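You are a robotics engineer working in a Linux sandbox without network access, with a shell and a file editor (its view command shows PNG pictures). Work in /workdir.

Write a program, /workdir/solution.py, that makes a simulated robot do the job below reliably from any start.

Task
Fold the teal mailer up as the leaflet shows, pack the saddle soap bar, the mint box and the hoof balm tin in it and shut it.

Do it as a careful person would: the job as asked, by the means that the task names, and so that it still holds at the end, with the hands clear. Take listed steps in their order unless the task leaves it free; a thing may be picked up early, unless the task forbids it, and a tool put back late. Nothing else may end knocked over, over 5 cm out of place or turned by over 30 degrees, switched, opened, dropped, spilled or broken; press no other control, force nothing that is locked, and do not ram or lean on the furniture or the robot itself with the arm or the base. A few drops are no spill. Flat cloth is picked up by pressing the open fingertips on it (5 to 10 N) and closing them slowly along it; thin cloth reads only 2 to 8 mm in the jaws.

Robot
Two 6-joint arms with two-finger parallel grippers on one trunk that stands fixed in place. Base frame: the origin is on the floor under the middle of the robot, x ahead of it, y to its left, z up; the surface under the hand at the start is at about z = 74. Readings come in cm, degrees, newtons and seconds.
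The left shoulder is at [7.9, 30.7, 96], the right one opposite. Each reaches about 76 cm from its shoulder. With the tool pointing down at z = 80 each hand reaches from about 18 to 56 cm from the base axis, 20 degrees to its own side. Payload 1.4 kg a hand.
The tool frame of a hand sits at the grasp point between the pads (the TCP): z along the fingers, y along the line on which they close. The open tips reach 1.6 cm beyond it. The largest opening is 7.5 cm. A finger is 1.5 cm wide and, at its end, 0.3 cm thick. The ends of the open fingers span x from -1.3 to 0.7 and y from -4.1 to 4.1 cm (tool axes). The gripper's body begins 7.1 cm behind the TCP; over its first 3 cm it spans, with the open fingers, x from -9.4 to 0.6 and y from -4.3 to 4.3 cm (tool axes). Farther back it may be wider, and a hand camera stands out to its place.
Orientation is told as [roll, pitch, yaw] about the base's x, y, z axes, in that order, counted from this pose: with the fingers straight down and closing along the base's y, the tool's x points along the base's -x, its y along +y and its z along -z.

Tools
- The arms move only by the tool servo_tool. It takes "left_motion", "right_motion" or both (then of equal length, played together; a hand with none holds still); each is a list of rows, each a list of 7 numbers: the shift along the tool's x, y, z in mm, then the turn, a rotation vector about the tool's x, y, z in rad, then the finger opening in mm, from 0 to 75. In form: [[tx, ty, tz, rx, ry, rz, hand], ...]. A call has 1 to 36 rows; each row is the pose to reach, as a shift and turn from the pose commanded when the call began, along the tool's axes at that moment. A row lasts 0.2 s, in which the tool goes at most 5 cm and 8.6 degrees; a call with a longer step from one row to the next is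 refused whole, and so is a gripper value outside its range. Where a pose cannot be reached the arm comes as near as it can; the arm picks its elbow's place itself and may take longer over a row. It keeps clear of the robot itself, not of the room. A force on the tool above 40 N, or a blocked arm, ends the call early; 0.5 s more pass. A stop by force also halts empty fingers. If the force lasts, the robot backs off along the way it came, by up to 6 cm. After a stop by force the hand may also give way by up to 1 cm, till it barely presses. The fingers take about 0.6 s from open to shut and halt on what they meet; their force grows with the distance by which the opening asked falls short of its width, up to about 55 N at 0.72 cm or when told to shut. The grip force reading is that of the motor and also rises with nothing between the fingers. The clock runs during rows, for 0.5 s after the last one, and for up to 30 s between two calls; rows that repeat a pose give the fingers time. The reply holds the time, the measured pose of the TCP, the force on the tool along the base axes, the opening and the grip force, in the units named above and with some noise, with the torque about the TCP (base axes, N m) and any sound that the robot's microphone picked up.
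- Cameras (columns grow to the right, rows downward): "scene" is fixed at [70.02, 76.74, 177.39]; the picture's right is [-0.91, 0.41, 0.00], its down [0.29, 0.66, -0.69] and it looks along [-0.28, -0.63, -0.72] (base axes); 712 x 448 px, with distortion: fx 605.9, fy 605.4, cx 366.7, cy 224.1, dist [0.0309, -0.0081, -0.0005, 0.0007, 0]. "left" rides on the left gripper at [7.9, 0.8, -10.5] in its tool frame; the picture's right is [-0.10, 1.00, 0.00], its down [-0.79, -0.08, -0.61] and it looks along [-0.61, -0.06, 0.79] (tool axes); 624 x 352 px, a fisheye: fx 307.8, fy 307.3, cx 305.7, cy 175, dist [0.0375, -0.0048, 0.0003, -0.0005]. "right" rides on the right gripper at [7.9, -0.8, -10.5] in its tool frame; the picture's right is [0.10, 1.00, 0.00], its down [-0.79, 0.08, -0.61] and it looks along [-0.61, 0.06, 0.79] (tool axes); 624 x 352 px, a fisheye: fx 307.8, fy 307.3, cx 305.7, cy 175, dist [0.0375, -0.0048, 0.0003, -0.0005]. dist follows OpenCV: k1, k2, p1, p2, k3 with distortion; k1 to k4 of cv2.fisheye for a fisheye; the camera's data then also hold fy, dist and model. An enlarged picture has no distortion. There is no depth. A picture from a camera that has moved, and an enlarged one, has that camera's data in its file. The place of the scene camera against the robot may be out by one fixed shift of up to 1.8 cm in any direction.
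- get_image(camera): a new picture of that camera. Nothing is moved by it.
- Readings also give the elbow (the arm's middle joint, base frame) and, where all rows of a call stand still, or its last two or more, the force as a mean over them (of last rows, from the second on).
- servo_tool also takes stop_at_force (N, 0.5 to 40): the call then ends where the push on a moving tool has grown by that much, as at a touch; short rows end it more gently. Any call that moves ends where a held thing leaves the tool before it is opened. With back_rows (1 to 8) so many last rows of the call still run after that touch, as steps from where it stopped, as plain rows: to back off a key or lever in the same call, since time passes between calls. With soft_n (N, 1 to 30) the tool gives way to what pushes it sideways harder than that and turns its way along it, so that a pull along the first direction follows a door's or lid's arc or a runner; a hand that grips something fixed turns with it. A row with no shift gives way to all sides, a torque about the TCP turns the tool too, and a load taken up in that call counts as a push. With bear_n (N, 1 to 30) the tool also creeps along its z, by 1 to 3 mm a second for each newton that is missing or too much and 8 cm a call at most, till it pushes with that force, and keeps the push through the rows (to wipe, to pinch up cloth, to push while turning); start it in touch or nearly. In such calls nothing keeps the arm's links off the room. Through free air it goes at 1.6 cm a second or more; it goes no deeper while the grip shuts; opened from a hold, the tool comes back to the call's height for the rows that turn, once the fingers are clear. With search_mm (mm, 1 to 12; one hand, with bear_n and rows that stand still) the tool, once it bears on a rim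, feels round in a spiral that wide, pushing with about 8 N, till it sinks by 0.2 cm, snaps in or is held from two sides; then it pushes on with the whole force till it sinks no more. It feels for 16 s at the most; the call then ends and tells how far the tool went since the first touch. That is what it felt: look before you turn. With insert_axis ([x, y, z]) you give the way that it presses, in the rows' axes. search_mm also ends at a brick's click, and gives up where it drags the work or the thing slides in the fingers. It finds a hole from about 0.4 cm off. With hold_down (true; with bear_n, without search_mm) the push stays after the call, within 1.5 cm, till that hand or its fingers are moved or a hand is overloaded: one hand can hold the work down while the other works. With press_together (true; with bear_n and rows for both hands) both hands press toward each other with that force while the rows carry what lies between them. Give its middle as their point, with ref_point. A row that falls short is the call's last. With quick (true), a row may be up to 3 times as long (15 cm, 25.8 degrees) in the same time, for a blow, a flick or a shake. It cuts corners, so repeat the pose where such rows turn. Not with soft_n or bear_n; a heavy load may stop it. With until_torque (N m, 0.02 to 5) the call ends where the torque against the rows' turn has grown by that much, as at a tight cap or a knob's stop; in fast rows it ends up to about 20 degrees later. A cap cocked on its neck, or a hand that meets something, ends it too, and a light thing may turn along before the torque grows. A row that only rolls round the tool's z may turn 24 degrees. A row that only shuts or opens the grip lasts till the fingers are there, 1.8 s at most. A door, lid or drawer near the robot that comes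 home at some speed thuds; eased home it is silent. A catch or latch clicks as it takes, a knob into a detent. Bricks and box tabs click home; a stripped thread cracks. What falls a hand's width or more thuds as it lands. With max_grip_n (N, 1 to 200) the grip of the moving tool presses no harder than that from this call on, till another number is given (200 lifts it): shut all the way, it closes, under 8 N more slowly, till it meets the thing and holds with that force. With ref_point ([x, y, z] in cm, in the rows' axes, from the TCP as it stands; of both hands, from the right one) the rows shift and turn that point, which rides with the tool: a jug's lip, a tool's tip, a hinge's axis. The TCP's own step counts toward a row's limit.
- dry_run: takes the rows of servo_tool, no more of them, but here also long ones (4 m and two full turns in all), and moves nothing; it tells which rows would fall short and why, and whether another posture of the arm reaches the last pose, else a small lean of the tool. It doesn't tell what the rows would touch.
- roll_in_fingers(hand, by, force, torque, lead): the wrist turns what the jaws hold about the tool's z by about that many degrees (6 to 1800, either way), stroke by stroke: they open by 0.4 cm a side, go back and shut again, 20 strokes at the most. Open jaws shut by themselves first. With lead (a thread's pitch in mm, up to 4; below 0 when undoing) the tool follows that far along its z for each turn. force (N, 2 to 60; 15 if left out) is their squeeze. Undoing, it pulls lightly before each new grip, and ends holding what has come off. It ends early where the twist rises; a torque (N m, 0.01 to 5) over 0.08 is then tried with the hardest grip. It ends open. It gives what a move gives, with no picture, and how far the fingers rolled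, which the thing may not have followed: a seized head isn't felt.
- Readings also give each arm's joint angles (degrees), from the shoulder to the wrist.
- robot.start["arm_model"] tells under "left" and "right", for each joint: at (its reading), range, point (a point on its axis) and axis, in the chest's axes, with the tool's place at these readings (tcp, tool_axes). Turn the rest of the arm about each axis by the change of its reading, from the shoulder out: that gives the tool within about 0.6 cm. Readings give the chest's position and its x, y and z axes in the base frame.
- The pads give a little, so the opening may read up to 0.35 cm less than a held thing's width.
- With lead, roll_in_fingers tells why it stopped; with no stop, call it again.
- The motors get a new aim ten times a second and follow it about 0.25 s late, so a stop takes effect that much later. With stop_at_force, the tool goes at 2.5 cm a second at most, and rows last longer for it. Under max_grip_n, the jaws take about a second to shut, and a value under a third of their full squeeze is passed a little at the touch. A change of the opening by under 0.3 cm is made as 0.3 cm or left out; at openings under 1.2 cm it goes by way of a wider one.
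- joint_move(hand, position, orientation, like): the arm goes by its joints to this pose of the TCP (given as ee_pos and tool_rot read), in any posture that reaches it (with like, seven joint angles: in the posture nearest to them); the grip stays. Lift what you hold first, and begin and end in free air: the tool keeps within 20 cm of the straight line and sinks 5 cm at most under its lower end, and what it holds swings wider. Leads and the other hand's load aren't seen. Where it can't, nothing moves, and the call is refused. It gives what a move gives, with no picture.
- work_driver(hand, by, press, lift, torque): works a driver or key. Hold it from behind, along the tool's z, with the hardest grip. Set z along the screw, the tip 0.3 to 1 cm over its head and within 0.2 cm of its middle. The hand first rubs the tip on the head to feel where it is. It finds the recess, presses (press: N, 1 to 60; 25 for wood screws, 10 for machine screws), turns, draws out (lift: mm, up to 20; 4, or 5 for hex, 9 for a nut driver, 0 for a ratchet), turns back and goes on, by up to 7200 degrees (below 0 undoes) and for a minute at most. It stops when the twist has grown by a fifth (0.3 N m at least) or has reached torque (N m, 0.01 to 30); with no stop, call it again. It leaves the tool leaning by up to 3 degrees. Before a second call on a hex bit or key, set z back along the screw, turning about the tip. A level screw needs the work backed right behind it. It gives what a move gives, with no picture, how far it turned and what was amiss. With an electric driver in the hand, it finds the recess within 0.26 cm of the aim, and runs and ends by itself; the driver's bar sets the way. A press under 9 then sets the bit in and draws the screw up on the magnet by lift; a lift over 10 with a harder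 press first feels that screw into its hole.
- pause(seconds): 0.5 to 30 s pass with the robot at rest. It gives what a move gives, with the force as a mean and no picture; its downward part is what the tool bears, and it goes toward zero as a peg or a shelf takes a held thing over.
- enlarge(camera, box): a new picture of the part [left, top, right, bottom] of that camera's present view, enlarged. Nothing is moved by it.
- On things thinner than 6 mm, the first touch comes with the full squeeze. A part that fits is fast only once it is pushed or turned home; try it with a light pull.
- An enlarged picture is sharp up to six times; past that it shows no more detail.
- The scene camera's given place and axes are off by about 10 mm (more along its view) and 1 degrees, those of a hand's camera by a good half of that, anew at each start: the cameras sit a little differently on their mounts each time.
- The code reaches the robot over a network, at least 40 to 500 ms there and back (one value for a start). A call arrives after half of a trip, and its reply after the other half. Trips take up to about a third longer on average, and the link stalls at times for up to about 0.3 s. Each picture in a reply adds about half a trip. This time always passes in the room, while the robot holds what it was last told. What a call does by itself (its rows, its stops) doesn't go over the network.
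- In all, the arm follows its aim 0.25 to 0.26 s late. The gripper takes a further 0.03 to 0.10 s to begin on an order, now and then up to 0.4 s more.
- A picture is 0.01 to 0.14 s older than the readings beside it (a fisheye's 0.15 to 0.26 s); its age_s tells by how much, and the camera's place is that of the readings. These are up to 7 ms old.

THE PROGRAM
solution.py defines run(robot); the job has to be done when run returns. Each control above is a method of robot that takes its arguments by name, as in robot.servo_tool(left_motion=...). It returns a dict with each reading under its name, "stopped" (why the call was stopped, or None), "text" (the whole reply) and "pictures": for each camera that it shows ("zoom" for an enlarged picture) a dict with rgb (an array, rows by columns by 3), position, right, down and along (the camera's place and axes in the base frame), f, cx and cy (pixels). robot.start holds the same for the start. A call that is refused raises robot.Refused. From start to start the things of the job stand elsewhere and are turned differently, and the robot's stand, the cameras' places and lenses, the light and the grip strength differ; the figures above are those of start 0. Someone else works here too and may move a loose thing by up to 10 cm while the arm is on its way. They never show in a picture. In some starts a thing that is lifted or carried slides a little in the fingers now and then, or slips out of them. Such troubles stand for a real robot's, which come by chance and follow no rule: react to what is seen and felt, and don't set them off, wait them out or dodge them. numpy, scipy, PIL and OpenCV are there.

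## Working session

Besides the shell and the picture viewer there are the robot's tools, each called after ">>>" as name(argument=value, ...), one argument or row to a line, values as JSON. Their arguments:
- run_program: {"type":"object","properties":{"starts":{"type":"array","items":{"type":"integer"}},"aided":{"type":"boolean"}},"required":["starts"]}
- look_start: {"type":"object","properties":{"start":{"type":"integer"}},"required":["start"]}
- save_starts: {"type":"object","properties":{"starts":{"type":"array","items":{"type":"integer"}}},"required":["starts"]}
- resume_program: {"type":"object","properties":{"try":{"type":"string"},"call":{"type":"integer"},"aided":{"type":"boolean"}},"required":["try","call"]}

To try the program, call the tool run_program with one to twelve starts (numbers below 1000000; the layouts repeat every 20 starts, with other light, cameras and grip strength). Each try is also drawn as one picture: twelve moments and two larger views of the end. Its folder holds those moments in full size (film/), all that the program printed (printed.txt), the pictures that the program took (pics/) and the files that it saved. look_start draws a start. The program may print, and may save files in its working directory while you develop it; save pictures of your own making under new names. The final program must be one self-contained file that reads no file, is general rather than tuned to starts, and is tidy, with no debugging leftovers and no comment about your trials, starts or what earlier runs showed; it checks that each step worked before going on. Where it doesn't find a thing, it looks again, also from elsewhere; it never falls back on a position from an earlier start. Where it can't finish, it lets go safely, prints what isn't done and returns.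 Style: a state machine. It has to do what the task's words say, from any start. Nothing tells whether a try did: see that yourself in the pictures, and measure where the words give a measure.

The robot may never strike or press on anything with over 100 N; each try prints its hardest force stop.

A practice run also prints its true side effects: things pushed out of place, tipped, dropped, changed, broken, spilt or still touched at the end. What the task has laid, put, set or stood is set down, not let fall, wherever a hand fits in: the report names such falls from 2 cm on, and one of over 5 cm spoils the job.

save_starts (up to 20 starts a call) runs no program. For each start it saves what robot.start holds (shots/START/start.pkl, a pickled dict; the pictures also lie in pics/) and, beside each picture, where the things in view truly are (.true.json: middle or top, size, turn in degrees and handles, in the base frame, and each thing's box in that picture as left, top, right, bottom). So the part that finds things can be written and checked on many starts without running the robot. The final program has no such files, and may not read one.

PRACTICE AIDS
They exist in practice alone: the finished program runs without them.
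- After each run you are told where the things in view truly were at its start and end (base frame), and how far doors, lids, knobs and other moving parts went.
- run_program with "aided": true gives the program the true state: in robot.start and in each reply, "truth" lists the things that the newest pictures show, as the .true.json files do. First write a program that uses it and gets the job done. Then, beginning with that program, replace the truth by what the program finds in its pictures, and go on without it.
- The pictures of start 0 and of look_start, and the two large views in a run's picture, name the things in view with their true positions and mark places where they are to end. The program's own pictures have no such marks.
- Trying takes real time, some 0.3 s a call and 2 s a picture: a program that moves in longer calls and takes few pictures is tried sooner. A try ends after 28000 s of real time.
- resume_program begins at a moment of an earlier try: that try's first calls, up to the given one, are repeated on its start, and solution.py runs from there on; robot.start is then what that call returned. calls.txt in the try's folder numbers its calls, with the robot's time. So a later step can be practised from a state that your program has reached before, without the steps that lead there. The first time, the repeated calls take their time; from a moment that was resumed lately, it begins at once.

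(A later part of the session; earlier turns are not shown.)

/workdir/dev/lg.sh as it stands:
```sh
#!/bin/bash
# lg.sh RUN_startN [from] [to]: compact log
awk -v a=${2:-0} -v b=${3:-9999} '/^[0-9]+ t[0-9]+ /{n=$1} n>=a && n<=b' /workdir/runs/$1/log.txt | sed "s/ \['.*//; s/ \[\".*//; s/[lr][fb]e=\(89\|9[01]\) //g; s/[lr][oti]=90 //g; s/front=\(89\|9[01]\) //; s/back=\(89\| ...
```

```bash
cd /workdir; for s in 56 60 61 63; do echo == $s; dev/lg.sh 122_start$s 150 9999 | grep -v " find " | grep -A40 -m1 " ears " | head -42; done
```

```text
== 56
160 t371 ears left
 saw a0.87 M(36.3,-4.0,-93) front=88 back=78 lid=-42 lfe=98 lbe=95 rfe=-18 rbe=-32 rw=9 | [-0.02 -0.23 0.27] 
180 t432 ears right
 saw a0.87 M(37.1,-3.5,-90) front=88 back=66 lid=-43 lfe=100 lbe=96 rfe=42 rbe=81 rw=8 ri=3 | [-0. -0.19 -0.34] 
200 t495 ears right
 saw a0.86 M(37.6,-3.4,-90) front=88 back=67 lid=-43 lfe=100 lbe=96 li=3 rfe=103 rbe=80 rw=8 rt=3 ri=3 | [-0.05 -0.17 0.22] rfe+7
215 t538 side right
 saw a0.82 M(36.8,-3.2,-92) front=88 back=82 lid=-45 lfe=99 lbe=96 li=4 rfe=79 rbe=71 rw=9 ro=53 rt=25 ri=80 | [-0.01 -0.17 0.16] rfe-11 rbe-8 rt-10 ri+11
243 t617 side right
 ! 256 stopped in row 7 (right hand): the held thing left the tool
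 saw a0.75 M(36.2,-3.0,-95) front=88 back=83 lid=-46 lfe=98 lbe=95 li=5 rfe=87 rbe=79 rw=9 ro=52 rt=91 ri=11 | [ 0.03 -0.24 0.13] rt+56 ri-59
266 t679 shift
 saw a0.82 M(37.0,-2.6,-88) front=88 back=86 lid=-46 lfe=99 lbe=95 lt=-3 li=4 rfe=95 rbe=77 rw=8 ro=43 rt=82 ri=15 | [ 0.04 -0.18 -0.35] rfe+5 rt+49 ri-54
276 t702 side right
 ! 286 stopped in row 10 (right hand): the held thing left the tool
 saw a0.16 M(33.1,-2.1,-70) front=67 back=62 lid=-89 tuck=-11 lbe=-35 lo=43 lt=79 rfe=-6 rbe=-21 rw=-16 ro=48 rt=95 | [ 4.32 0.52 15.92] front-19 lfe-97 lbe-129 lo+42 lt+78 rfe-95 rbe-102 rt+62 ri+22
 saw a0.16 M(33.1,-2.1,-70) front=67 back=62 lid=-89 tuck=-11 lbe=-35 lo=43 lt=79 rfe=-6 rbe=-21 rw=-16 ro=48 rt=95 | [ 4.32 0.52 15.92] front-19 lfe-97 lbe-129 lo+42 lt+78 rfe-95 rbe-102 rt+62 ri+22
 saw a0.15 M(32.3,-3.3,-79) front=74 back=64 lid=-91 lfe=20 lbe=92 lw=-22 lt=16 li=56 rfe=49 rbe=52 rw=-46 ro=64 rt=11 ri=76 | [ 3.55 -0.62 6.37] front-12 lfe-78 lw-23 lt+15 li+56 rfe-41 rbe-29 ro+18 
 saw a0.15 M(32.3,-3.3,-79) front=74 back=64 lid=-91 lfe=20 lbe=92 lw=-22 lt=16 li=56 rfe=49 rbe=52 rw=-46 ro=64 rt=11 ri=76 | [ 3.55 -0.62 6.37] front-12 lfe-78 lw-23 lt+15 li+56 rfe-41 rbe-29 ro+18 
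 saw a0.11 M(32.6,-3.7,-74) front=71 back=48 lid=-69 tuck=-29 lfe=30 lbe=126 lw=-37 lo=15 lt=-11 li=8 rbe=13 rw=-38 ro=94 | [ 3.86 -1.01 11.37] front-15 lfe-68 lbe+33 lw-38 lo+14 lt-11 li+7 rbe-69 ro+
 saw a0.11 M(32.6,-3.7,-74) front=71 back=48 lid=-69 tuck=-29 lfe=30 lbe=126 lw=-37 lo=15 lt=-11 li=8 rbe=13 rw=-38 ro=94 | [ 3.86 -1.01 11.37] front-15 lfe-68 lbe+33 lw-38 lo+14 lt-11 li+7 rbe-69 ro+
side right - the mailer is not to be made out
303 t849 look
 saw a0.19 M(33.0,-2.4,-68) front=86 back=72 lid=-97 tuck=-8 lfe=16 lbe=109 lw=-9 lo=73 lt=48 li=-7 rfe=-37 rw=-19 ro=51 rt=91 ri=95 | [ 4.22 0.28 17.57] lfe-82 lbe+15 lw-10 lo+72 lt+47 li-7 rfe-126 r
 saw a0.19 M(33.0,-2.4,-68) front=86 back=72 lid=-97 tuck=-8 lfe=16 lbe=109 lw=-9 lo=73 lt=48 li=-7 rfe=-37 rw=-19 ro=51 rt=91 ri=95 | [ 4.22 0.28 17.57] lfe-82 lbe+15 lw-10 lo+72 lt+47 li-7 rfe-126 r
 saw a0.22 M(32.3,-4.0,-85) front=74 back=49 lid=-72 tuck=-15 lfe=6 lbe=-8 lw=-43 lo=4 li=7 rfe=16 rbe=57 rw=-48 ro=81 rt=56 ri=86 | [ 3.53 -1.38 1.13] front-12 lfe-92 lbe-102 lw-44 li+6 rfe-74 rbe-24
 saw a0.22 M(32.3,-4.0,-85) front=74 back=49 lid=-72 tuck=-15 lfe=6 lbe=-8 lw=-43 lo=4 li=7 rfe=16 rbe=57 rw=-48 ro=81 rt=56 ri=86 | [ 3.53 -1.38 1.13] front-12 lfe-92 lbe-102 lw-44 li+6 rfe-74 rbe-24
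 saw a0.13 M(32.7,-4.3,-72) front=81 back=38 lid=-62 tuck=-21 lfe=27 lbe=119 lw=-7 lo=18 lt=-4 rbe=8 rw=-39 ro=97 rt=84 | [ 3.97 -1.64 13.54] lfe-70 lbe+25 lw-8 lo+17 rbe-74 ro+51 rt+51 ri+22
 saw a0.13 M(32.1,-4.5,-74) front=79 back=57 lid=-85 tuck=3 lfe=32 lbe=82 lo=20 li=5 rfe=75 rbe=61 rw=-44 ro=74 | [ 3.31 -1.79 11.76] front-8 lfe-66 lbe-12 lo+19 rfe-15 rbe-20 ro+28 rt-33 ri+22
look - the mailer is not to be made out
313 t941 look
 saw a0.18 M(32.7,-2.6,-68) back=67 lid=-92 tuck=-7 lfe=16 lbe=42 lw=-10 lo=86 lt=38 li=-10 rfe=-39 rbe=-16 rw=-18 ro=53 rt=95 | [ 3.94 0.05 18.06] lfe-81 lbe-51 lw-11 lo+84 lt+37 li-10 rfe-129 rbe-98
 saw a0.18 M(32.7,-2.6,-68) back=67 lid=-92 tuck=-7 lfe=16 lbe=42 lw=-10 lo=86 lt=38 li=-10 rfe=-39 rbe=-16 rw=-18 ro=53 rt=95 | [ 3.94 0.05 18.06] lfe-81 lbe-51 lw-11 lo+84 lt+37 li-10 rfe-129 rbe-98
 saw a0.18 M(32.8,-3.7,-82) front=70 back=56 lid=-84 lfe=12 lbe=121 lw=-32 lt=52 li=-5 rfe=4 rbe=117 rw=-41 ro=66 ri=81 | [ 4. -1.02 3.52] front-16 lfe-85 lbe+28 lw-33 lt+51 li-6 rfe-86 rbe+35 ro+20 r
 saw a0.13 M(32.3,-4.2,-75) front=118 back=51 lid=-77 tuck=-5 lfe=42 lbe=116 lw=-20 lo=80 lt=-3 li=48 rfe=-70 rbe=63 rw=-47 ro=83 ri=71 | [ 3.54 -1.52 10.51] front+32 lfe-56 lbe+22 lw-21 lo+79 li+48 r
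 saw a0.11 M(33.1,-4.3,-70) front=66 back=54 lid=-82 tuck=-13 lfe=35 lbe=85 lw=-9 lo=22 lt=-3 rfe=102 rbe=8 rw=-33 ro=75 rt=77 ri=82 | [ 4.32 -1.68 15.51] front-20 lfe-63 lbe-9 lw-10 lo+21 rfe+12 rbe-
 saw a0.13 M(32.1,-4.3,-73) front=82 back=52 lid=-76 tuck=-12 lfe=33 lbe=88 lw=-8 lo=11 rfe=88 rbe=86 rw=-46 ro=69 rt=6 ri=76 | [ 3.32 -1.61 13.17] lfe-64 lbe-6 lw-9 lo+10 ro+23 rt-27 ri+8
look - the mailer is not to be made out
323 t1034 look
 saw a0.17 M(32.4,-3.0,-69) front=97 back=61 lid=-85 tuck=-10 lbe=46 lw=-9 lo=93 lt=14 li=4 rfe=-45 rbe=36 rw=-15 ro=47 ri=95 | [ 3.64 -0.34 16.58] front+11 lfe-8 lbe-48 lw-10 lo+92 lt+13 rfe-134 rbe-
 saw a0.18 M(32.9,-4.0,-67) front=94 back=58 lid=-85 tuck=-8 lfe=85 lbe=35 lw=-9 lo=89 lt=16 li=6 rbe=-57 rw=-23 ro=86 ri=85 | [ 4.15 -1.34 19.21] front+8 lfe-12 lbe-58 lw-10 lo+88 lt+15 rbe-139 ro+40
== 60
178 t505 ears right
 saw a0.84 M(38.3,3.6,-89) front=88 back=73 lid=-39 lfe=-20 lbe=-21 lw=11 li=5 rfe=97 rbe=100 | [ 0.38 0.06 -0.46] li+5
198 t574 ears left
 saw a0.83 M(39.2,3.3,-90) back=65 lid=-40 lfe=104 lbe=83 lw=9 li=5 rfe=97 rbe=100 | [ 0.37 0.06 -0.06] 
218 t644 side left
 ! 241 stopped in row 8 (left hand): the held thing left the tool
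 saw a0.76 M(38.7,3.0,-87) back=82 lid=-40 lfe=7 lbe=83 lw=11 lo=54 lt=23 li=91 rfe=97 rbe=99 | [ 0.26 0.11 -0.93] lfe-82 lt-25 li+26
247 t735 side left
 saw a0.73 M(38.3,3.2,-84) front=88 back=82 lid=-42 lfe=94 lbe=81 lw=11 lo=53 lt=24 li=91 rfe=97 rbe=99 | [ 0.38 0.12 -0.47] lt-23 li+24
269 t805 shift
shift - the front wall is not in the fingers
273 t823 look
 saw a0.77 M(40.1,1.3,-84) back=85 lid=-41 lbe=80 lw=11 lo=43 lt=25 li=91 rfe=93 rbe=99 | [ 0.16 0.02 -1. ] lt-21 li+24
276 t827 shift
 saw a0.73 M(37.7,4.3,-90) front=88 back=83 lid=-41 lbe=79 lw=11 lo=44 lt=32 li=93 rfe=96 rbe=99 ri=3 | [ 0.41 0.12 -1.03] lbe-5 lt-14 li+26
286 t857 side left
 ! 303 stopped in row 8 (left hand): the held thing left the tool
 saw a0.78 M(37.7,4.3,-86) front=88 back=83 lid=-42 lbe=82 lw=11 lo=53 lt=34 li=81 rfe=95 rbe=99 rw=-3 | [ 0.36 0.22 -0.74] lt-13 li+14
309 t927 side left
 saw a0.80 M(37.0,4.0,-80) back=82 lid=-42 lbe=80 lw=11 lo=55 lt=49 li=63 rfe=96 rbe=99 | [ 0.3 0.21 -0.97] 
331 t996 shift
shift - the front wall is not in the fingers
335 t1013 look
 saw a0.80 M(39.0,1.9,-80) back=85 lid=-42 lfe=94 lbe=79 lw=11 lo=42 lt=51 li=54 rfe=96 rbe=99 | [ 0.27 0.18 -0.88]
338 t1017 shift
 saw a0.76 M(37.6,4.2,-90) back=83 lid=-42 lfe=88 lbe=75 lw=11 lo=43 lt=51 li=54 rfe=97 rbe=99 | [ 0.4 0.13 -0.73] lbe-8
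Not done: side left and what follows it.
end 348 t1047
== 61
174 t445 ears left
 saw a0.85 M(39.0,-0.7,-94) front=88 back=80 lid=-42 lfe=99 lbe=99 rfe=-21 rbe=-36 rw=10 ro=-3 rt=4 ri=4 | [ 0.14 -0.12 -0.11] 
194 t512 ears right
 saw a0.79 M(39.9,-0.6,-93) front=88 back=67 lid=-44 lfe=99 lbe=99 rfe=106 rbe=88 rw=9 | [ 0.06 -0.02 0.24] rfe+6
214 t580 side right
 ! 237 stopped in row 8 (right hand): the held thing left the tool
 saw a0.72 M(38.1,-0.3,-99) back=69 lid=-45 lfe=98 lbe=98 rw=9 ro=94 | [-0.02 -0.13 -0.01] rbe+8 ro+42 rt+50 ri+21
243 t667 shift
 saw a0.78 M(38.3,-0.1,-89) back=79 lid=-45 lfe=98 lbe=99 rfe=85 rbe=55 rw=9 ro=47 rt=25 ri=93 | [ 0.04 -0.03 0.41] rfe-5 rbe-31 rt-14 ri+25
253 t694 side right
 saw a0.71 M(36.8,0.0,-96) front=88 back=83 lid=-46 lfe=98 lbe=99 rw=9 ro=57 rt=49 ri=58 | [-0.01 -0.1 0.1 ] ro+6 rt+9 ri-13
275 t759 shift
shift - the front wall is not in the fingers
279 t775 look
 saw a0.80 M(39.2,2.6,-98) front=88 back=86 lid=-46 lfe=97 lbe=99 rbe=76 rw=10 ro=50 rt=50 ri=65 | [ 0.04 -0.04 0.55] rbe-10 rt+10 ri-6
282 t779 shift
shift - the front wall is not in the fingers
286 t797 look
 saw a0.82 M(41.0,4.8,-98) front=88 back=87 lid=-46 lfe=97 lbe=99 rbe=77 rw=10 ro=50 rt=43 ri=73 | [0.01 0.01 0.63] rbe-9
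289 t801 shift
shift - the front wall is not in the fingers
293 t819 look
 saw a0.80 M(42.4,7.4,-100) front=88 back=87 lid=-46 lfe=97 lbe=99 rbe=82 rw=9 ro=49 rt=38 ri=72 | [0.05 0.03 0.14] rfe-10
296 t823 shift
 saw a0.77 M(38.9,0.4,-89) front=88 back=86 lid=-46 lfe=100 lbe=99 rfe=87 rbe=82 rw=10 ro=48 rt=41 ri=73 | [ 0.06 -0. -0.1 ] rfe-13
306 t853 side right
 saw a0.74 M(38.1,0.6,-94) front=88 back=85 lid=-47 lfe=97 lbe=99 rbe=80 rw=10 ro=53 rt=31 ri=83 | [-0.01 -0.11 0.44] rbe-6 rt-9 ri+12
325 t912 side right
 saw a0.80 M(36.6,1.0,-100) front=88 back=84 lid=-47 lfe=97 lbe=98 rbe=80 rw=10 ro=53 rt=45 ri=65 | [ 0.02 -0.19 0.54] rbe-7 rt+5 ri-6
344 t970 shift
shift - the front wall is not in the fingers
348 t988 look
 saw a0.81 M(39.2,3.9,-102) front=88 back=88 lid=-47 lfe=97 lbe=98 rbe=81 rw=10 ro=50 rt=41 ri=75 | [ 0.12 -0.04 0.13] rbe-6
351 t992 shift
shift - the front wall is not in the fingers
355 t1009 look
 saw a0.81 M(41.2,6.9,-102) back=87 lid=-47 lfe=97 lbe=98 rfe=85 rbe=77 rw=9 ro=49 rt=42 ri=76 | [ 0.09 -0.02 0.08] rfe-15 rbe-10
358 t1012 shift
shift - the front wall is not in the fingers
362 t1029 look
 saw a0.84 M(43.0,10.1,-102) back=87 lid=-47 lfe=98 lbe=98 rfe=85 rbe=82 rw=10 ro=47 rt=55 ri=51 | [-0.03 0.02 -0.12] rfe-15 rt+15 ri-20
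== 63
152 t385 ears left
 saw a0.85 M(37.2,-4.3,-94) front=88 back=78 lid=-41 lfe=100 lbe=98 rfe=-19 rbe=-30 rw=8 rt=5 | [0.06 0.01 0.22] 
172 t451 ears right
 saw a0.86 M(38.2,-3.7,-93) front=88 back=69 lid=-42 lfe=101 lbe=98 rfe=42 rbe=80 rw=7 rt=3 | [ 0.05 0.12 -0.66] 
192 t519 ears right
 saw a0.83 M(38.8,-3.7,-93) front=88 back=69 lid=-42 lfe=101 lbe=99 li=3 rfe=102 rbe=79 rw=7 rt=3 | [ 0.13 0.08 -0.64] 
207 t566 shift
 saw a0.84 M(36.5,-4.0,-90) front=88 back=70 lid=-42 lfe=102 lbe=99 li=3 rfe=104 rbe=79 rw=7 | [ 0.06 0.11 -0.32] rfe+7
217 t591 side right
 saw a0.77 M(35.6,-3.5,-94) front=88 back=81 lid=-43 lfe=102 lbe=98 rfe=99 rbe=69 rw=8 ro=53 rt=24 ri=87 | [ 0. -0.07 0.31] rfe+10 rbe-10 rt-19 ri+19
245 t674 side right
 saw a0.77 M(33.8,-3.3,-100) front=88 back=81 lid=-45 lfe=100 lbe=98 rfe=88 rbe=83 rw=8 ro=49 rt=36 ri=80 | [ 0.06 -0.09 -0.24] rt-6 ri+9
267 t740 shift
 saw a0.77 M(36.1,-2.6,-86) front=88 back=84 lid=-43 lfe=101 lbe=99 rbe=35 rw=8 ro=42 rt=38 ri=83 | [ 0.04 0.07 -0.03] rbe-46 ri+12
277 t766 side right
 saw a0.73 M(34.7,-2.6,-91) front=88 back=82 lid=-45 lfe=99 lbe=98 lo=3 rfe=80 rbe=78 rw=7 ro=53 rt=54 ri=59 | [ 0.04 -0. -0.09] rfe-10 rt+11 ri-12
299 t830 shift
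 saw a0.80 M(36.4,-2.9,-88) front=88 back=85 lid=-44 lfe=100 lbe=98 rfe=76 rbe=76 rw=8 ro=43 rt=53 ri=61 | [ 0.07 -0.03 -0.51] rfe-14 rbe-7 rt+12 ri-10
309 t856 side right
 saw a0.17 M(32.7,-3.7,-67) back=40 lid=-64 tuck=-13 lfe=50 lw=10 lo=61 lt=91 rbe=24 rw=-12 ro=97 rt=95 | [ 3.79 -0.88 21.69] front+6 lfe-48 lbe-96 lo+60 lt+90 rbe-59 ro+48 rt+53 ri+19
 saw a0.17 M(32.7,-3.7,-67) back=40 lid=-64 tuck=-13 lfe=50 lw=10 lo=61 lt=91 rbe=24 rw=-12 ro=97 rt=95 | [ 3.79 -0.88 21.69] front+6 lfe-48 lbe-96 lo+60 lt+90 rbe-59 ro+48 rt+53 ri+19
 saw a0.26 M(32.4,-3.8,-88) front=74 back=29 lid=-46 tuck=-20 lfe=3 lw=-48 lo=4 lt=8 rfe=4 rbe=95 rw=-49 ro=73 rt=75 ri=100 | [ 3.49 -1.03 0.51] front-10 lfe-96 lbe-7 lt+7 rfe-85 rbe+12 ro+25 rt+33 ri
 saw a0.26 M(32.4,-3.8,-88) front=74 back=29 lid=-46 tuck=-20 lfe=3 lw=-48 lo=4 lt=8 rfe=4 rbe=95 rw=-49 ro=73 rt=75 ri=100 | [ 3.49 -1.03 0.51] front-10 lfe-96 lbe-7 lt+7 rfe-85 rbe+12 ro+25 rt+33 ri
 saw a0.17 M(32.4,-4.3,-80) front=73 back=60 lid=-90 tuck=13 lfe=32 lbe=87 lo=10 lt=6 li=6 rfe=96 rbe=95 rw=-37 ro=92 rt=95 | [ 3.54 -1.52 7.83] front-11 lfe-67 lbe-9 lo+8 lt+5 li+5 rfe+6 rbe+12 ro+44
 saw a0.17 M(32.4,-4.3,-80) front=73 back=60 lid=-90 tuck=13 lfe=32 lbe=87 lo=10 lt=6 li=6 rfe=96 rbe=95 rw=-37 ro=92 rt=95 | [ 3.54 -1.52 7.83] front-11 lfe-67 lbe-9 lo+8 lt+5 li+5 rfe+6 rbe+12 ro+44
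side right - the mailer is not to be made out
335 t1007 look
 saw a0.23 M(32.4,-2.6,-72) back=23 lid=-40 tuck=-20 lfe=29 lbe=8 lo=40 li=3 rfe=128 rbe=38 rw=-6 ro=70 rt=86 ri=85 | [ 3.54 0.17 16.44] front+6 lfe-70 lbe-87 lo+39 rfe+38 rbe-45 ro+21 rt+44 ri+14
 saw a0.23 M(32.4,-2.6,-72) back=23 lid=-40 tuck=-20 lfe=29 lbe=8 lo=40 li=3 rfe=128 rbe=38 rw=-6 ro=70 rt=86 ri=85 | [ 3.54 0.17 16.44] front+6 lfe-70 lbe-87 lo+39 rfe+38 rbe-45 ro+21 rt+44 ri+14
 saw a0.28 M(32.4,-3.6,-88) front=74 back=60 lid=-87 tuck=5 lfe=4 lbe=-25 lw=-36 lo=6 lt=-3 rbe=-70 rw=-36 ro=67 ri=76 | [ 3.5 -0.78 0.34] front-10 lfe-94 lbe-121 lo+5 rfe-90 rbe-152 ro+18 rt-41 ri+6
 saw a0.28 M(32.4,-3.6,-88) front=74 back=60 lid=-87 tuck=5 lfe=4 lbe=-25 lw=-36 lo=6 lt=-3 rbe=-70 rw=-36 ro=67 ri=76 | [ 3.5 -0.78 0.34] front-10 lfe-94 lbe-121 lo+5 rfe-90 rbe-152 ro+18 rt-41 ri+6
 saw a0.25 M(30.6,-3.4,-86) back=60 lid=-84 tuck=7 lfe=19 lbe=93 lw=-12 lo=10 li=4 rfe=10 rbe=-68 rw=-14 ro=68 ri=71 | [ 1.7 -0.54 2.15] front+5 lfe-80 lo+9 rfe-80 rbe-151 ro+19 rt-41
 saw a0.25 M(30.6,-3.4,-86) back=60 lid=-84 tuck=7 lfe=19 lbe=93 lw=-12 lo=10 li=4 rfe=10 rbe=-68 rw=-14 ro=68 ri=71 | [ 1.7 -0.54 2.15] front+5 lfe-80 lo+9 rfe-80 rbe-151 ro+19 rt-41
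look - the mailer is not to be made out
345 t1101 look
 saw a0.19 M(32.8,-3.6,-78) front=77 back=34 lid=-55 tuck=-19 lfe=20 lbe=118 lw=-18 lo=24 lt=10 li=60 rfe=-70 rbe=66 rw=-42 ro=85 | [ 3.95 -0.82 9.97] front-7 lfe-78 lbe+22 lo+23 lt+9 li+60 rfe-160 rb
 saw a0.19 M(32.8,-3.6,-78) front=77 back=34 lid=-55 tuck=-19 lfe=20 lbe=118 lw=-18 lo=24 lt=10 li=60 rfe=-70 rbe=66 rw=-42 ro=85 | [ 3.95 -0.82 9.97] front-7 lfe-78 lbe+22 lo+23 lt+9 li+60 rfe-160 rb
 saw a0.29 M(32.4,-3.4,-87) front=74 back=59 lid=-86 lfe=6 lbe=-68 lw=-33 lo=9 rfe=8 rbe=46 rw=-40 ro=68 rt=7 ri=78 | [ 3.49 -0.56 0.75] front-10 lfe-93 lbe-164 lo+8 rfe-81 rbe-37 ro+19 rt-35 ri+7
 saw a0.29 M(32.4,-3.4,-87) front=74 back=59 lid=-86 lfe=6 lbe=-68 lw=-33 lo=9 rfe=8 rbe=46 rw=-40 ro=68 rt=7 ri=78 | [ 3.49 -0.56 0.75] front-10 lfe-93 lbe-164 lo+8 rfe-81 rbe-37 ro+19 rt-35 ri+7
 saw a0.13 M(32.0,-4.3,-78) front=82 back=59 lid=-85 tuck=3 lfe=14 lbe=85 lt=62 li=6 rfe=95 rbe=96 rw=-45 ro=92 rt=95 | [ 3.13 -1.53 10.48] lfe-84 lbe-11 lt+61 li+5 rfe+5 rbe+13 ro+43 rt+53 ri+19
 saw a0.13 M(32.0,-4.3,-78) front=82 back=59 lid=-85 tuck=3 lfe=14 lbe=85 lt=62 li=6 rfe=95 rbe=96 rw=-45 ro=92 rt=95 | [ 3.13 -1.53 10.48] lfe-84 lbe-11 lt+61 li+5 rfe+5 rbe+13 ro+43 rt+53 ri+19
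```

```bash
cd /workdir; python3 dev/sum.py 122_start5[2345789] | cut -c1-900; python3 dev/sum.py 122_start62
```

```text
122_start52
 0 survey: cal9/10[ 0.09 -0.39 -0.91] s(58,18) m(31,22) b(38,-45) places M(38.5,0.0,-90)  M(38.5,0.0,-90)  right | 16 park bar: s(47,20) s(51,20) | 35 park box: m(31,22) m(38,36) | 49 shift: M(38.0,-2.9,-80) | 59 shift: M(38.7,-0.5,-87) | 68 calibrate: cal18/18[ 0.04 -0.66 -1.44] M(38.6,-0.8,-87)
 111 crease: front19 back35 rw13 | 141 back_wall: back84 lid-37 | 158 front_wall: front88 back84
 171 ears left: back74 | 191 ears right: back65 | 211 side right: click M(41.0,-0.3,-91) front89 back89 | 240 shift: M(39.3,-0.3,-91) | 250 side left: click M(39.9,-0.8,-91) front89 back90
 276 pack bar: s(51,20) lid-44 lid-48 s(-4.3,1.2)
 296 pack box: m(39,36) m(38,36) lid-47 ERR front-10 lid-48 m(0.9,1.2)
 316 pack tin: b(38,-45) b(37,-45) lid-46 lid-46 b(3.6,-0.2)
 341 tuck: lid-4 tuck74 lw91 rw7 | 376 wing right: lid-15 tuck74 lw91 rw94 | 395 close: M(39.8,-1.2,-93) back92 lid91 tuck101 lw90 rw90 end 416 t1101
122_start53
 0 survey: cal9/10[-0.94 0.49 0.51] s(60,28) m(43,30) b(54,-38) places M(38.5,0.0,-90)  M(38.5,0.0,-90)  right | 16 park box: m(43,30) m(45,35) | 30 shift: M(39.8,-0.9,-89) | 39 calibrate: cal18/18[-1.1  0.46 0.85] M(39.8,-0.9,-89)
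 82 crease: front18 back34 rw9 | 111 back_wall: back82 lid-36 | 128 front_wall: front87 back82
 141 ears left: back67 | 161 ears right: back63 | 181 shift: M(39.6,-0.5,-92) | 191 side right: click M(39.9,-0.3,-90) front88 back89 | 221 side left: click M(40.8,-1.1,-91) front89 back90 | 246 shift: M(39.2,-0.3,-91)
 256 pack bar: s(60,28) s(59,28) lid-42 lid-40 s(-3.7,1.5)
 276 pack box: m(45,36) m(45,35) lid-43 lid-45 m(1.2,1.4)
 296 pack tin: b(53,-38) lid-44 lid-44 b(3.6,0.4)
 321 tuck: lid-9 tuck51 lw102 rw3
 367 tuck: lid-6 tuck70 lw102 rw3 | 395 wing right: lid-15 tuck71 lw100 rw97 a0.64 | 414 square_wing left: lw95 rw97 | 423 square_wing right: lw96 rw91 | 432 close: M(40.1,-1.1,-91) back93 lid94 tuck90 lw90 rw90 end 452 t1116
122_start54
 0 survey: cal9/10[ 0.81 -0.38 -0.31] s(41,39) m(57,42) b(22,-25) places M(33.5,0.0,-90)  M(38.5,0.0,-90)  right | 16 shift: M(31.5,2.1,-83) | 27 shift: M(33.4,0.1,-88) | 37 calibrate: cal18/18[ 0.49 -0.52 -0.4 ] M(33.3,-0.1,-88)
 80 crease: front20 back37 rw9 | 109 shift: M(38.3,0.0,-89) | 119 back_wall: back86 lid-37 | 136 front_wall: front87 back87
 149 ears left: back79 | 169 ears right: back66 | 189 side right: click M(40.6,0.6,-89) front88 back89 | 218 side left: click M(41.5,-0.0,-89) front89 back90 | 245 shift: M(39.1,-0.3,-91)
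 255 pack bar: s(41,39) s(41,38) lid-43 lid-49 s(-4.1,1.4)
 275 pack box: m(55,42) m- m(56,45) m(55,43) m- m(56,45 f0.49) m(55,43) m- m(55,53) m- m- pack mint box - the mint box is not in the fingers | 308 look: 
 311 pack box: lid-49 m- m(56,45 f0.45) m(55,42) m- m(55,43 f0.46) m(55,43) m- m(55,42 f0.48) m(55,43) m- m(55,57) m- m- pack mint box - the mint box is not in the fingers | 352 look: 
 355 pack box: lid-49 m- m(56,45 f0.49) m(55,43) m- m(56,45) m(55,43) m- m(55,42 f0.49) m(55,43) m- m(55,54) m- m- pack mint box - the mint box is not in the fingers | 396 look: 
 399 pack box: lid-49 m- m(56,45 f0.46) m(55,43) m- m(56,45) m(55,43) m- m(55,42 f0.49) m(55,42) m- m(54,53) m- m- pack mint box - the mint box is not in the fingers | 440 look:  Not done: pack mint box and what follows it. end 443 t1165
122_start55
 0 survey: cal9/10[-0.25 -1.11 -2.04] s(52,26) m(32,31) b(59,-31) places M(38.5,0.0,-90)  M(38.5,0.0,-90)  right | 16 park box: m(32,31) m(37,36) | 30 shift: M(39.6,-0.9,-95) | 40 shift: M(38.9,-0.1,-91) | 48 calibrate: cal18/18[-0.46 -1.21 -1.98] M(38.5,-0.2,-91)
 91 crease: front19 back34 rw12 | 121 back_wall: back87 lid-40 | 138 shift: M(38.4,0.2,-92) | 145 front_wall: front90 back86
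 158 ears left: back80 | 178 ears right: back67 ERR rfe+10 | 198 side right: M(40.4,0.3,-91) front89 back88 ro91 | 227 lock right: click  | 235 side left: M(40.3,0.1,-87) front89 back90 lo53 lt82 li33 ro91 ERR lt+27 li-28 | 261 side left: M(40.5,0.1,-85) front89 back90 lo54 lt27 li92 ro91 ERR lt-27 li+29 | 280 shift: M(38.8,-0.2,-91) ERR lbe-11 lt-39 li+42 | 290 side left: M(38.8,-0.1,-87) front89 back91 lo54 lt98 li15 ro91 ERR lt+44 li-48 | 309 side left: click M(39.9,-0.4,-88) front89 back90 ro91
 329 pack bar: s(52,26) lid-47 lid-52 s(-4.1,1.1)
 349 pack box: m(37,36) m(36,36) lid-52 lid-53 m(1.3,1.3)
 369 pack tin: b(59,-32) b(58,-32) lid-51 lid-51 b(3.8,-0.1)
 394 tuck: lid-5 tuck78 lw99 rw6 | 429 shift: M(39.3,-0.3,-91) | 439 wing right: lid-20 tuck79 lw98 rw96 | 458 square_wing left: lw91 rw97 | 467 square_wing right: lw91 rw90 | 476 close: M(39.5,-0.3,-92) back92 lid91 tuck105 lw90 rw90 end 497 t1479
122_start57
 0 survey: cal9/10[-0.05 0.45 0.9 ] s(66,25) m(42,35) b(42,-30) places M(38.5,0.0,-90)  M(38.5,0.0,-90)  right | 16 park box: m(42,35) m(42,36) | 30 park tin: b(42,-30) b(41,-30) b(45,-36) | 44 shift: M(39.4,0.8,-92) | 53 calibrate: cal18/18[-0.55 0.49 0.84] M(38.9,0.9,-92)
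 96 crease: front19 back35 rw13 | 126 back_wall: back87 lid-38 | 143 front_wall: front88 back87
 156 ears left: back81 | 176 ears right: back67 | 196 shift: M(39.3,-0.2,-90) | 206 side right: click M(40.3,0.5,-89) front89 back89 | 235 side left: click M(41.0,-0.2,-90) front89 back90 | 261 shift: M(39.0,-0.4,-90)
 271 pack bar: s(55,27) lid-45 lid-44 s(-3.8,1.4)
 295 pack box: m(42,36) lid-45 lid-50 m(0.9,1.1)
 315 pack tin: b(45,-36) b(44,-36) lid-49 lid-48 b(3.8,0.3)
 340 tuck: lid-5 tuck76 lw92 rw6 | 376 wing right: lid-18 tuck77 lw93 rw91 | 395 close: M(39.9,-1.3,-89) back92 lid85 tuck105 lw90 rw90 end 416 t1049
122_start58
 0 survey: cal9/10[-0.56 -0.12 0.23] s(42,40) m(47,28) b(42,-28) places M(35.5,0.0,-90)  M(38.5,0.0,-90)  right | 16 park box: m(47,28) m(51,28) | 30 park tin: b(42,-28) b(45,-36) | 44 shift: M(35.0,-0.7,-96) | 54 shift: M(35.4,-0.1,-92) | 62 calibrate: cal18/18[-0.98 -0.04 -0.25] M(35.1,0.0,-92)
 105 crease: front19 back38 rw9 | 134 shift: M(38.2,0.1,-91) | 144 back_wall: back87 lid-40 | 161 shift: M(38.6,-0.0,-91) | 171 front_wall: front88 back87
 184 ears left: back81 | 204 ears right: back67 | 224 side right: click M(41.0,0.5,-91) front88 back90 | 252 shift: M(39.4,-0.2,-91) | 262 side left: click M(40.0,-1.2,-92) front89 back90
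 288 pack bar: s(41,40) lid-46 lid-53 s(-4.1,1.1)
 308 pack box: m(51,28) lid-51 lid-53 m(1.2,1.2)
 328 pack tin: b(44,-34) lid-49 lid-52 b(3.5,-0.1) | 355 shift: M(39.4,-0.6,-92)
 365 tuck: lid-5 tuck81 lw98 rw5 | 401 wing right: lid-21 tuck83 lw99 rw91 | 420 square_wing left: lw91 rw91 | 429 close: M(40.1,-1.5,-92) back92 lid87 tuck105 lw90 rw90 end 449 t1235
122_start59
 0 survey: cal8/10[0.73 0.41 0.77] s(45,20) m(60,33) b(46,-36) places M(38.5,0.0,-90)  M(38.5,0.0,-90)  right | 16 park bar: s(45,20) s(51,21) | 30 shift: M(36.6,-0.3,-80) | 40 shift: M(37.8,-0.0,-86) | 47 calibrate: cal18/18[ 0.42 0.32 -0.09] M(37.6,-0.2,-86)
 90 crease: front19 back33 rw10 | 119 back_wall: back85 lid-38 | 136 front_wall: front86 back85
 149 ears left: back78 | 169 ears right: back65 | 189 side right: click M(39.7,0.9,-90) front88 back89 | 218 side left: M(38.7,-1.8,-90) front89 back89 lo48 lt20 li24 ERR lt-17 li+19 | 244 side left: click M(39.3,-2.3,-91) front89 back90 | 270 shift: M(38.9,-0.1,-90)
 280 pack bar: s(51,21) lid-44 lid-50 s(-4.2,1.5)
 300 pack box: m(49,31) m(49,32) m(49,31) lid-48 lid-49 m(1.0,0.9)
 324 pack tin: b(46,-36) lid-47 lid-49 b(3.8,0.1)
 349 tuck: lid-6 tuck75 lw89 rw5 | 384 wing right: lid-16 tuck75 lw90 rw95 | 403 close: M(39.3,-0.8,-92) back92 lid89 tuck105 lw90 rw90 end 423 t1072
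122_start62
 0 survey: cal8/10[ 1.07 -0.16 0.09] s(42,51) m(50,35) b(43,-19) places M(36.5,0.0,-90)  M(38.5,0.0,-90)  right | 16 park tin: b(44,-19) b(43,-18) b(50,-28) | 30 shift: M(36.5,1.7,-90) | 40 calibrate: cal18/18[ 0.62 -0.17 -0.39] M(36.3,1.6,-91)
 83 crease: front19 back35 rw10 | 112 shift: M(38.4,0.2,-91) | 122 back_wall: back86 lid-37 | 139 front_wall: front88 back87
 152 ears left: back79 | 172 ears right: back66 | 192 side right: click M(40.7,0.8,-89) front89 back89 | 221 shift: M(38.9,-0.3,-90) | 231 side left: M(37.9,-3.3,-90) front89 back89 lo48 lt38 | 257 shift: M(39.0,0.0,-90)
 267 ears left: back90 | 282 side left: click M(40.8,-1.3,-93) front89 back90 | 308 shift: M(39.2,-0.1,-90)
 318 pack bar: s(42,51) lid-46 a0.67 lid-49 s(-4.3,0.8)
 338 pack box: m(50,35) lid-52 ERR front-11 lid-49 m(1.1,1.4)
 358 pack tin: b(49,-29) b(49,-28) lid-47 a0.67 lid-47 b(3.5,0.2)
 383 tuck: lid-5 tuck78 lw96 rw7 | 418 wing right: lid-16 tuck78 lw96 rw85 | 436 wing right: lid-17 tuck78 lw96 rw102 | 453 square_wing left: lw92 rw102 | 462 square_wing right: lw93 rw90 a0.69 | 471 close: M(40.2,-1.1,-91) back92 lid88 tuck105 lw90 rw90 end 492 t1241
```

```bash
cd /workdir; ls runs/113_start40 | grep -v "rec_\|ck_" ; for r in 104 109 110 113 122; do echo == $r; python3 dev/sum.py $r | grep -o "side \(left\|right\):[^|]*" | awk '{c=($0 ~ /click/)?"click":($0 ~ /[lr]o[3-6][0-9]/)?"FAIL":"noclick"; n[c]++} END{for(k in n) print k,n[k]}'; done; ls -la src_078 dev | head -60
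```

```text
calls.txt
film
film.png
log.txt
pics
printed.txt
solution.py
== 104
click 11
noclick 1
== 109
click 18
noclick 7
== 110
click 22
noclick 2
== 113
click 19
noclick 6
== 122
click 15
noclick 2
FAIL 19
dev:
total 424
drwxr-xr-x  2 agent agent 4096 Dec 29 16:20 .
drwxr-xr-x 10 agent agent 4096 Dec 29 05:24 ..
-rw-r--r--  1 agent agent  302 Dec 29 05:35 alldry.sh
-rw-r--r--  1 agent agent 1511 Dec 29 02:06 body.py
-rw-r--r--  1 agent agent  544 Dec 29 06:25 build.py
-rw-r--r--  1 agent agent  349 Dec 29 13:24 ck.py
-rw-r--r--  1 agent agent  290 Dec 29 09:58 cks.py
-rw-r--r--  1 agent agent  961 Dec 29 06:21 col.py
-rw-r--r--  1 agent agent 4586 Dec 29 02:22 dry.py
-rw-r--r--  1 agent agent 4775 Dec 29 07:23 dry2.py
-rw-r--r--  1 agent agent 4914 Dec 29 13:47 dry3.py
-rw-r--r--  1 agent agent 1147 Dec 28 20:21 e1.py
-rw-r--r--  1 agent agent 1521 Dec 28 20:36 e2.py
-rw-r--r--  1 agent agent 1002 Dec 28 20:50 e3.py
-rw-r--r--  1 agent agent 1475 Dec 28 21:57 e4.py
-rw-r--r--  1 agent agent 1551 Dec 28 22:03 e5.py
-rw-r--r--  1 agent agent  941 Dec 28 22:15 e6.py
-rw-r--r--  1 agent agent 1820 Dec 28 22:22 e7.py
-rw-r--r--  1 agent agent 2031 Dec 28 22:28 e8.py
-rw-r--r--  1 agent agent 3236 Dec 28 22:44 e9.py
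-rw-r--r--  1 agent agent  925 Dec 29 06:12 est.py
-rw-r--r--  1 agent agent 2476 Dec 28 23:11 f1.py
-rw-r--r--  1 agent agent 1906 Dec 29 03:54 f2.py
-rw-r--r--  1 agent agent  599 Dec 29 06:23 fi.py
-rw-r--r--  1 agent agent  793 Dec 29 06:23 fi2.py
-rw-r--r--  1 agent agent 1202 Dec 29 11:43 fr.py
-rw-r--r--  1 agent agent  739 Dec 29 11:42 fv.py
-rw-r--r--  1 agent agent  712 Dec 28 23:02 g1.py
-rw-r--r--  1 agent agent  794 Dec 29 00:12 g10.py
-rw-r--r--  1 agent agent  966 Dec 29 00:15 g11.py
-rw-r--r--  1 agent agent  769 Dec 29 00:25 g12.py
-rw-r--r--  1 agent agent  752 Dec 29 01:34 g13.py
-rw-r--r--  1 agent agent  188 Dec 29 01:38 g14.py
-rw-r--r--  1 agent agent 2072 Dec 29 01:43 g15.py
-rw-r--r--  1 agent agent 1341 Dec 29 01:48 g16.py
-rw-r--r--  1 agent agent 1273 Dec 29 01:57 g17.py
-rw-r--r--  1 agent agent 1032 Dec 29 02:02 g18.py
-rw-r--r--  1 agent agent 1099 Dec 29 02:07 g19.py
-rw-r--r--  1 agent agent 1304 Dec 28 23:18 g2.py
-rw-r--r--  1 agent agent  438 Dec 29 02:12 g20.py
-rw-r--r--  1 agent agent 1911 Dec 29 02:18 g21.py
-rw-r--r--  1 agent agent  558 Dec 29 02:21 g22.py
-rw-r--r--  1 agent agent 1559 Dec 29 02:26 g23.py
-rw-r--r--  1 agent agent 1012 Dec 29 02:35 g24.py
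-rw-r--r--  1 agent agent  330 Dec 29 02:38 g25.py
-rw-r--r--  1 agent agent 1037 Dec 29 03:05 g26.py
-rw-r--r--  1 agent agent  436 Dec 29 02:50 g27.py
-rw-r--r--  1 agent agent 1265 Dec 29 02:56 g28.py
-rw-r--r--  1 agent agent 1306 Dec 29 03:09 g29.py
-rw-r--r--  1 agent agent 1056 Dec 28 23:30 g3.py
-rw-r--r--  1 agent agent 1085 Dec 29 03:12 g30.py
-rw-r--r--  1 agent agent  554 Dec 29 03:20 g31.py
-rw-r--r--  1 agent agent 1548 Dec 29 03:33 g32.py
-rw-r--r--  1 agent agent 1002 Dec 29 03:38 g33.py
-rw-r--r--  1 agent agent  672 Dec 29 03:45 g34.py
-rw-r--r--  1 agent agent  918 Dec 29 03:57 g35.py
-rw-r--r--  1 agent agent  584 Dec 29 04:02 g36.py
-rw-r--r--  1 agent agent  848 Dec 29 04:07 g37.py
```

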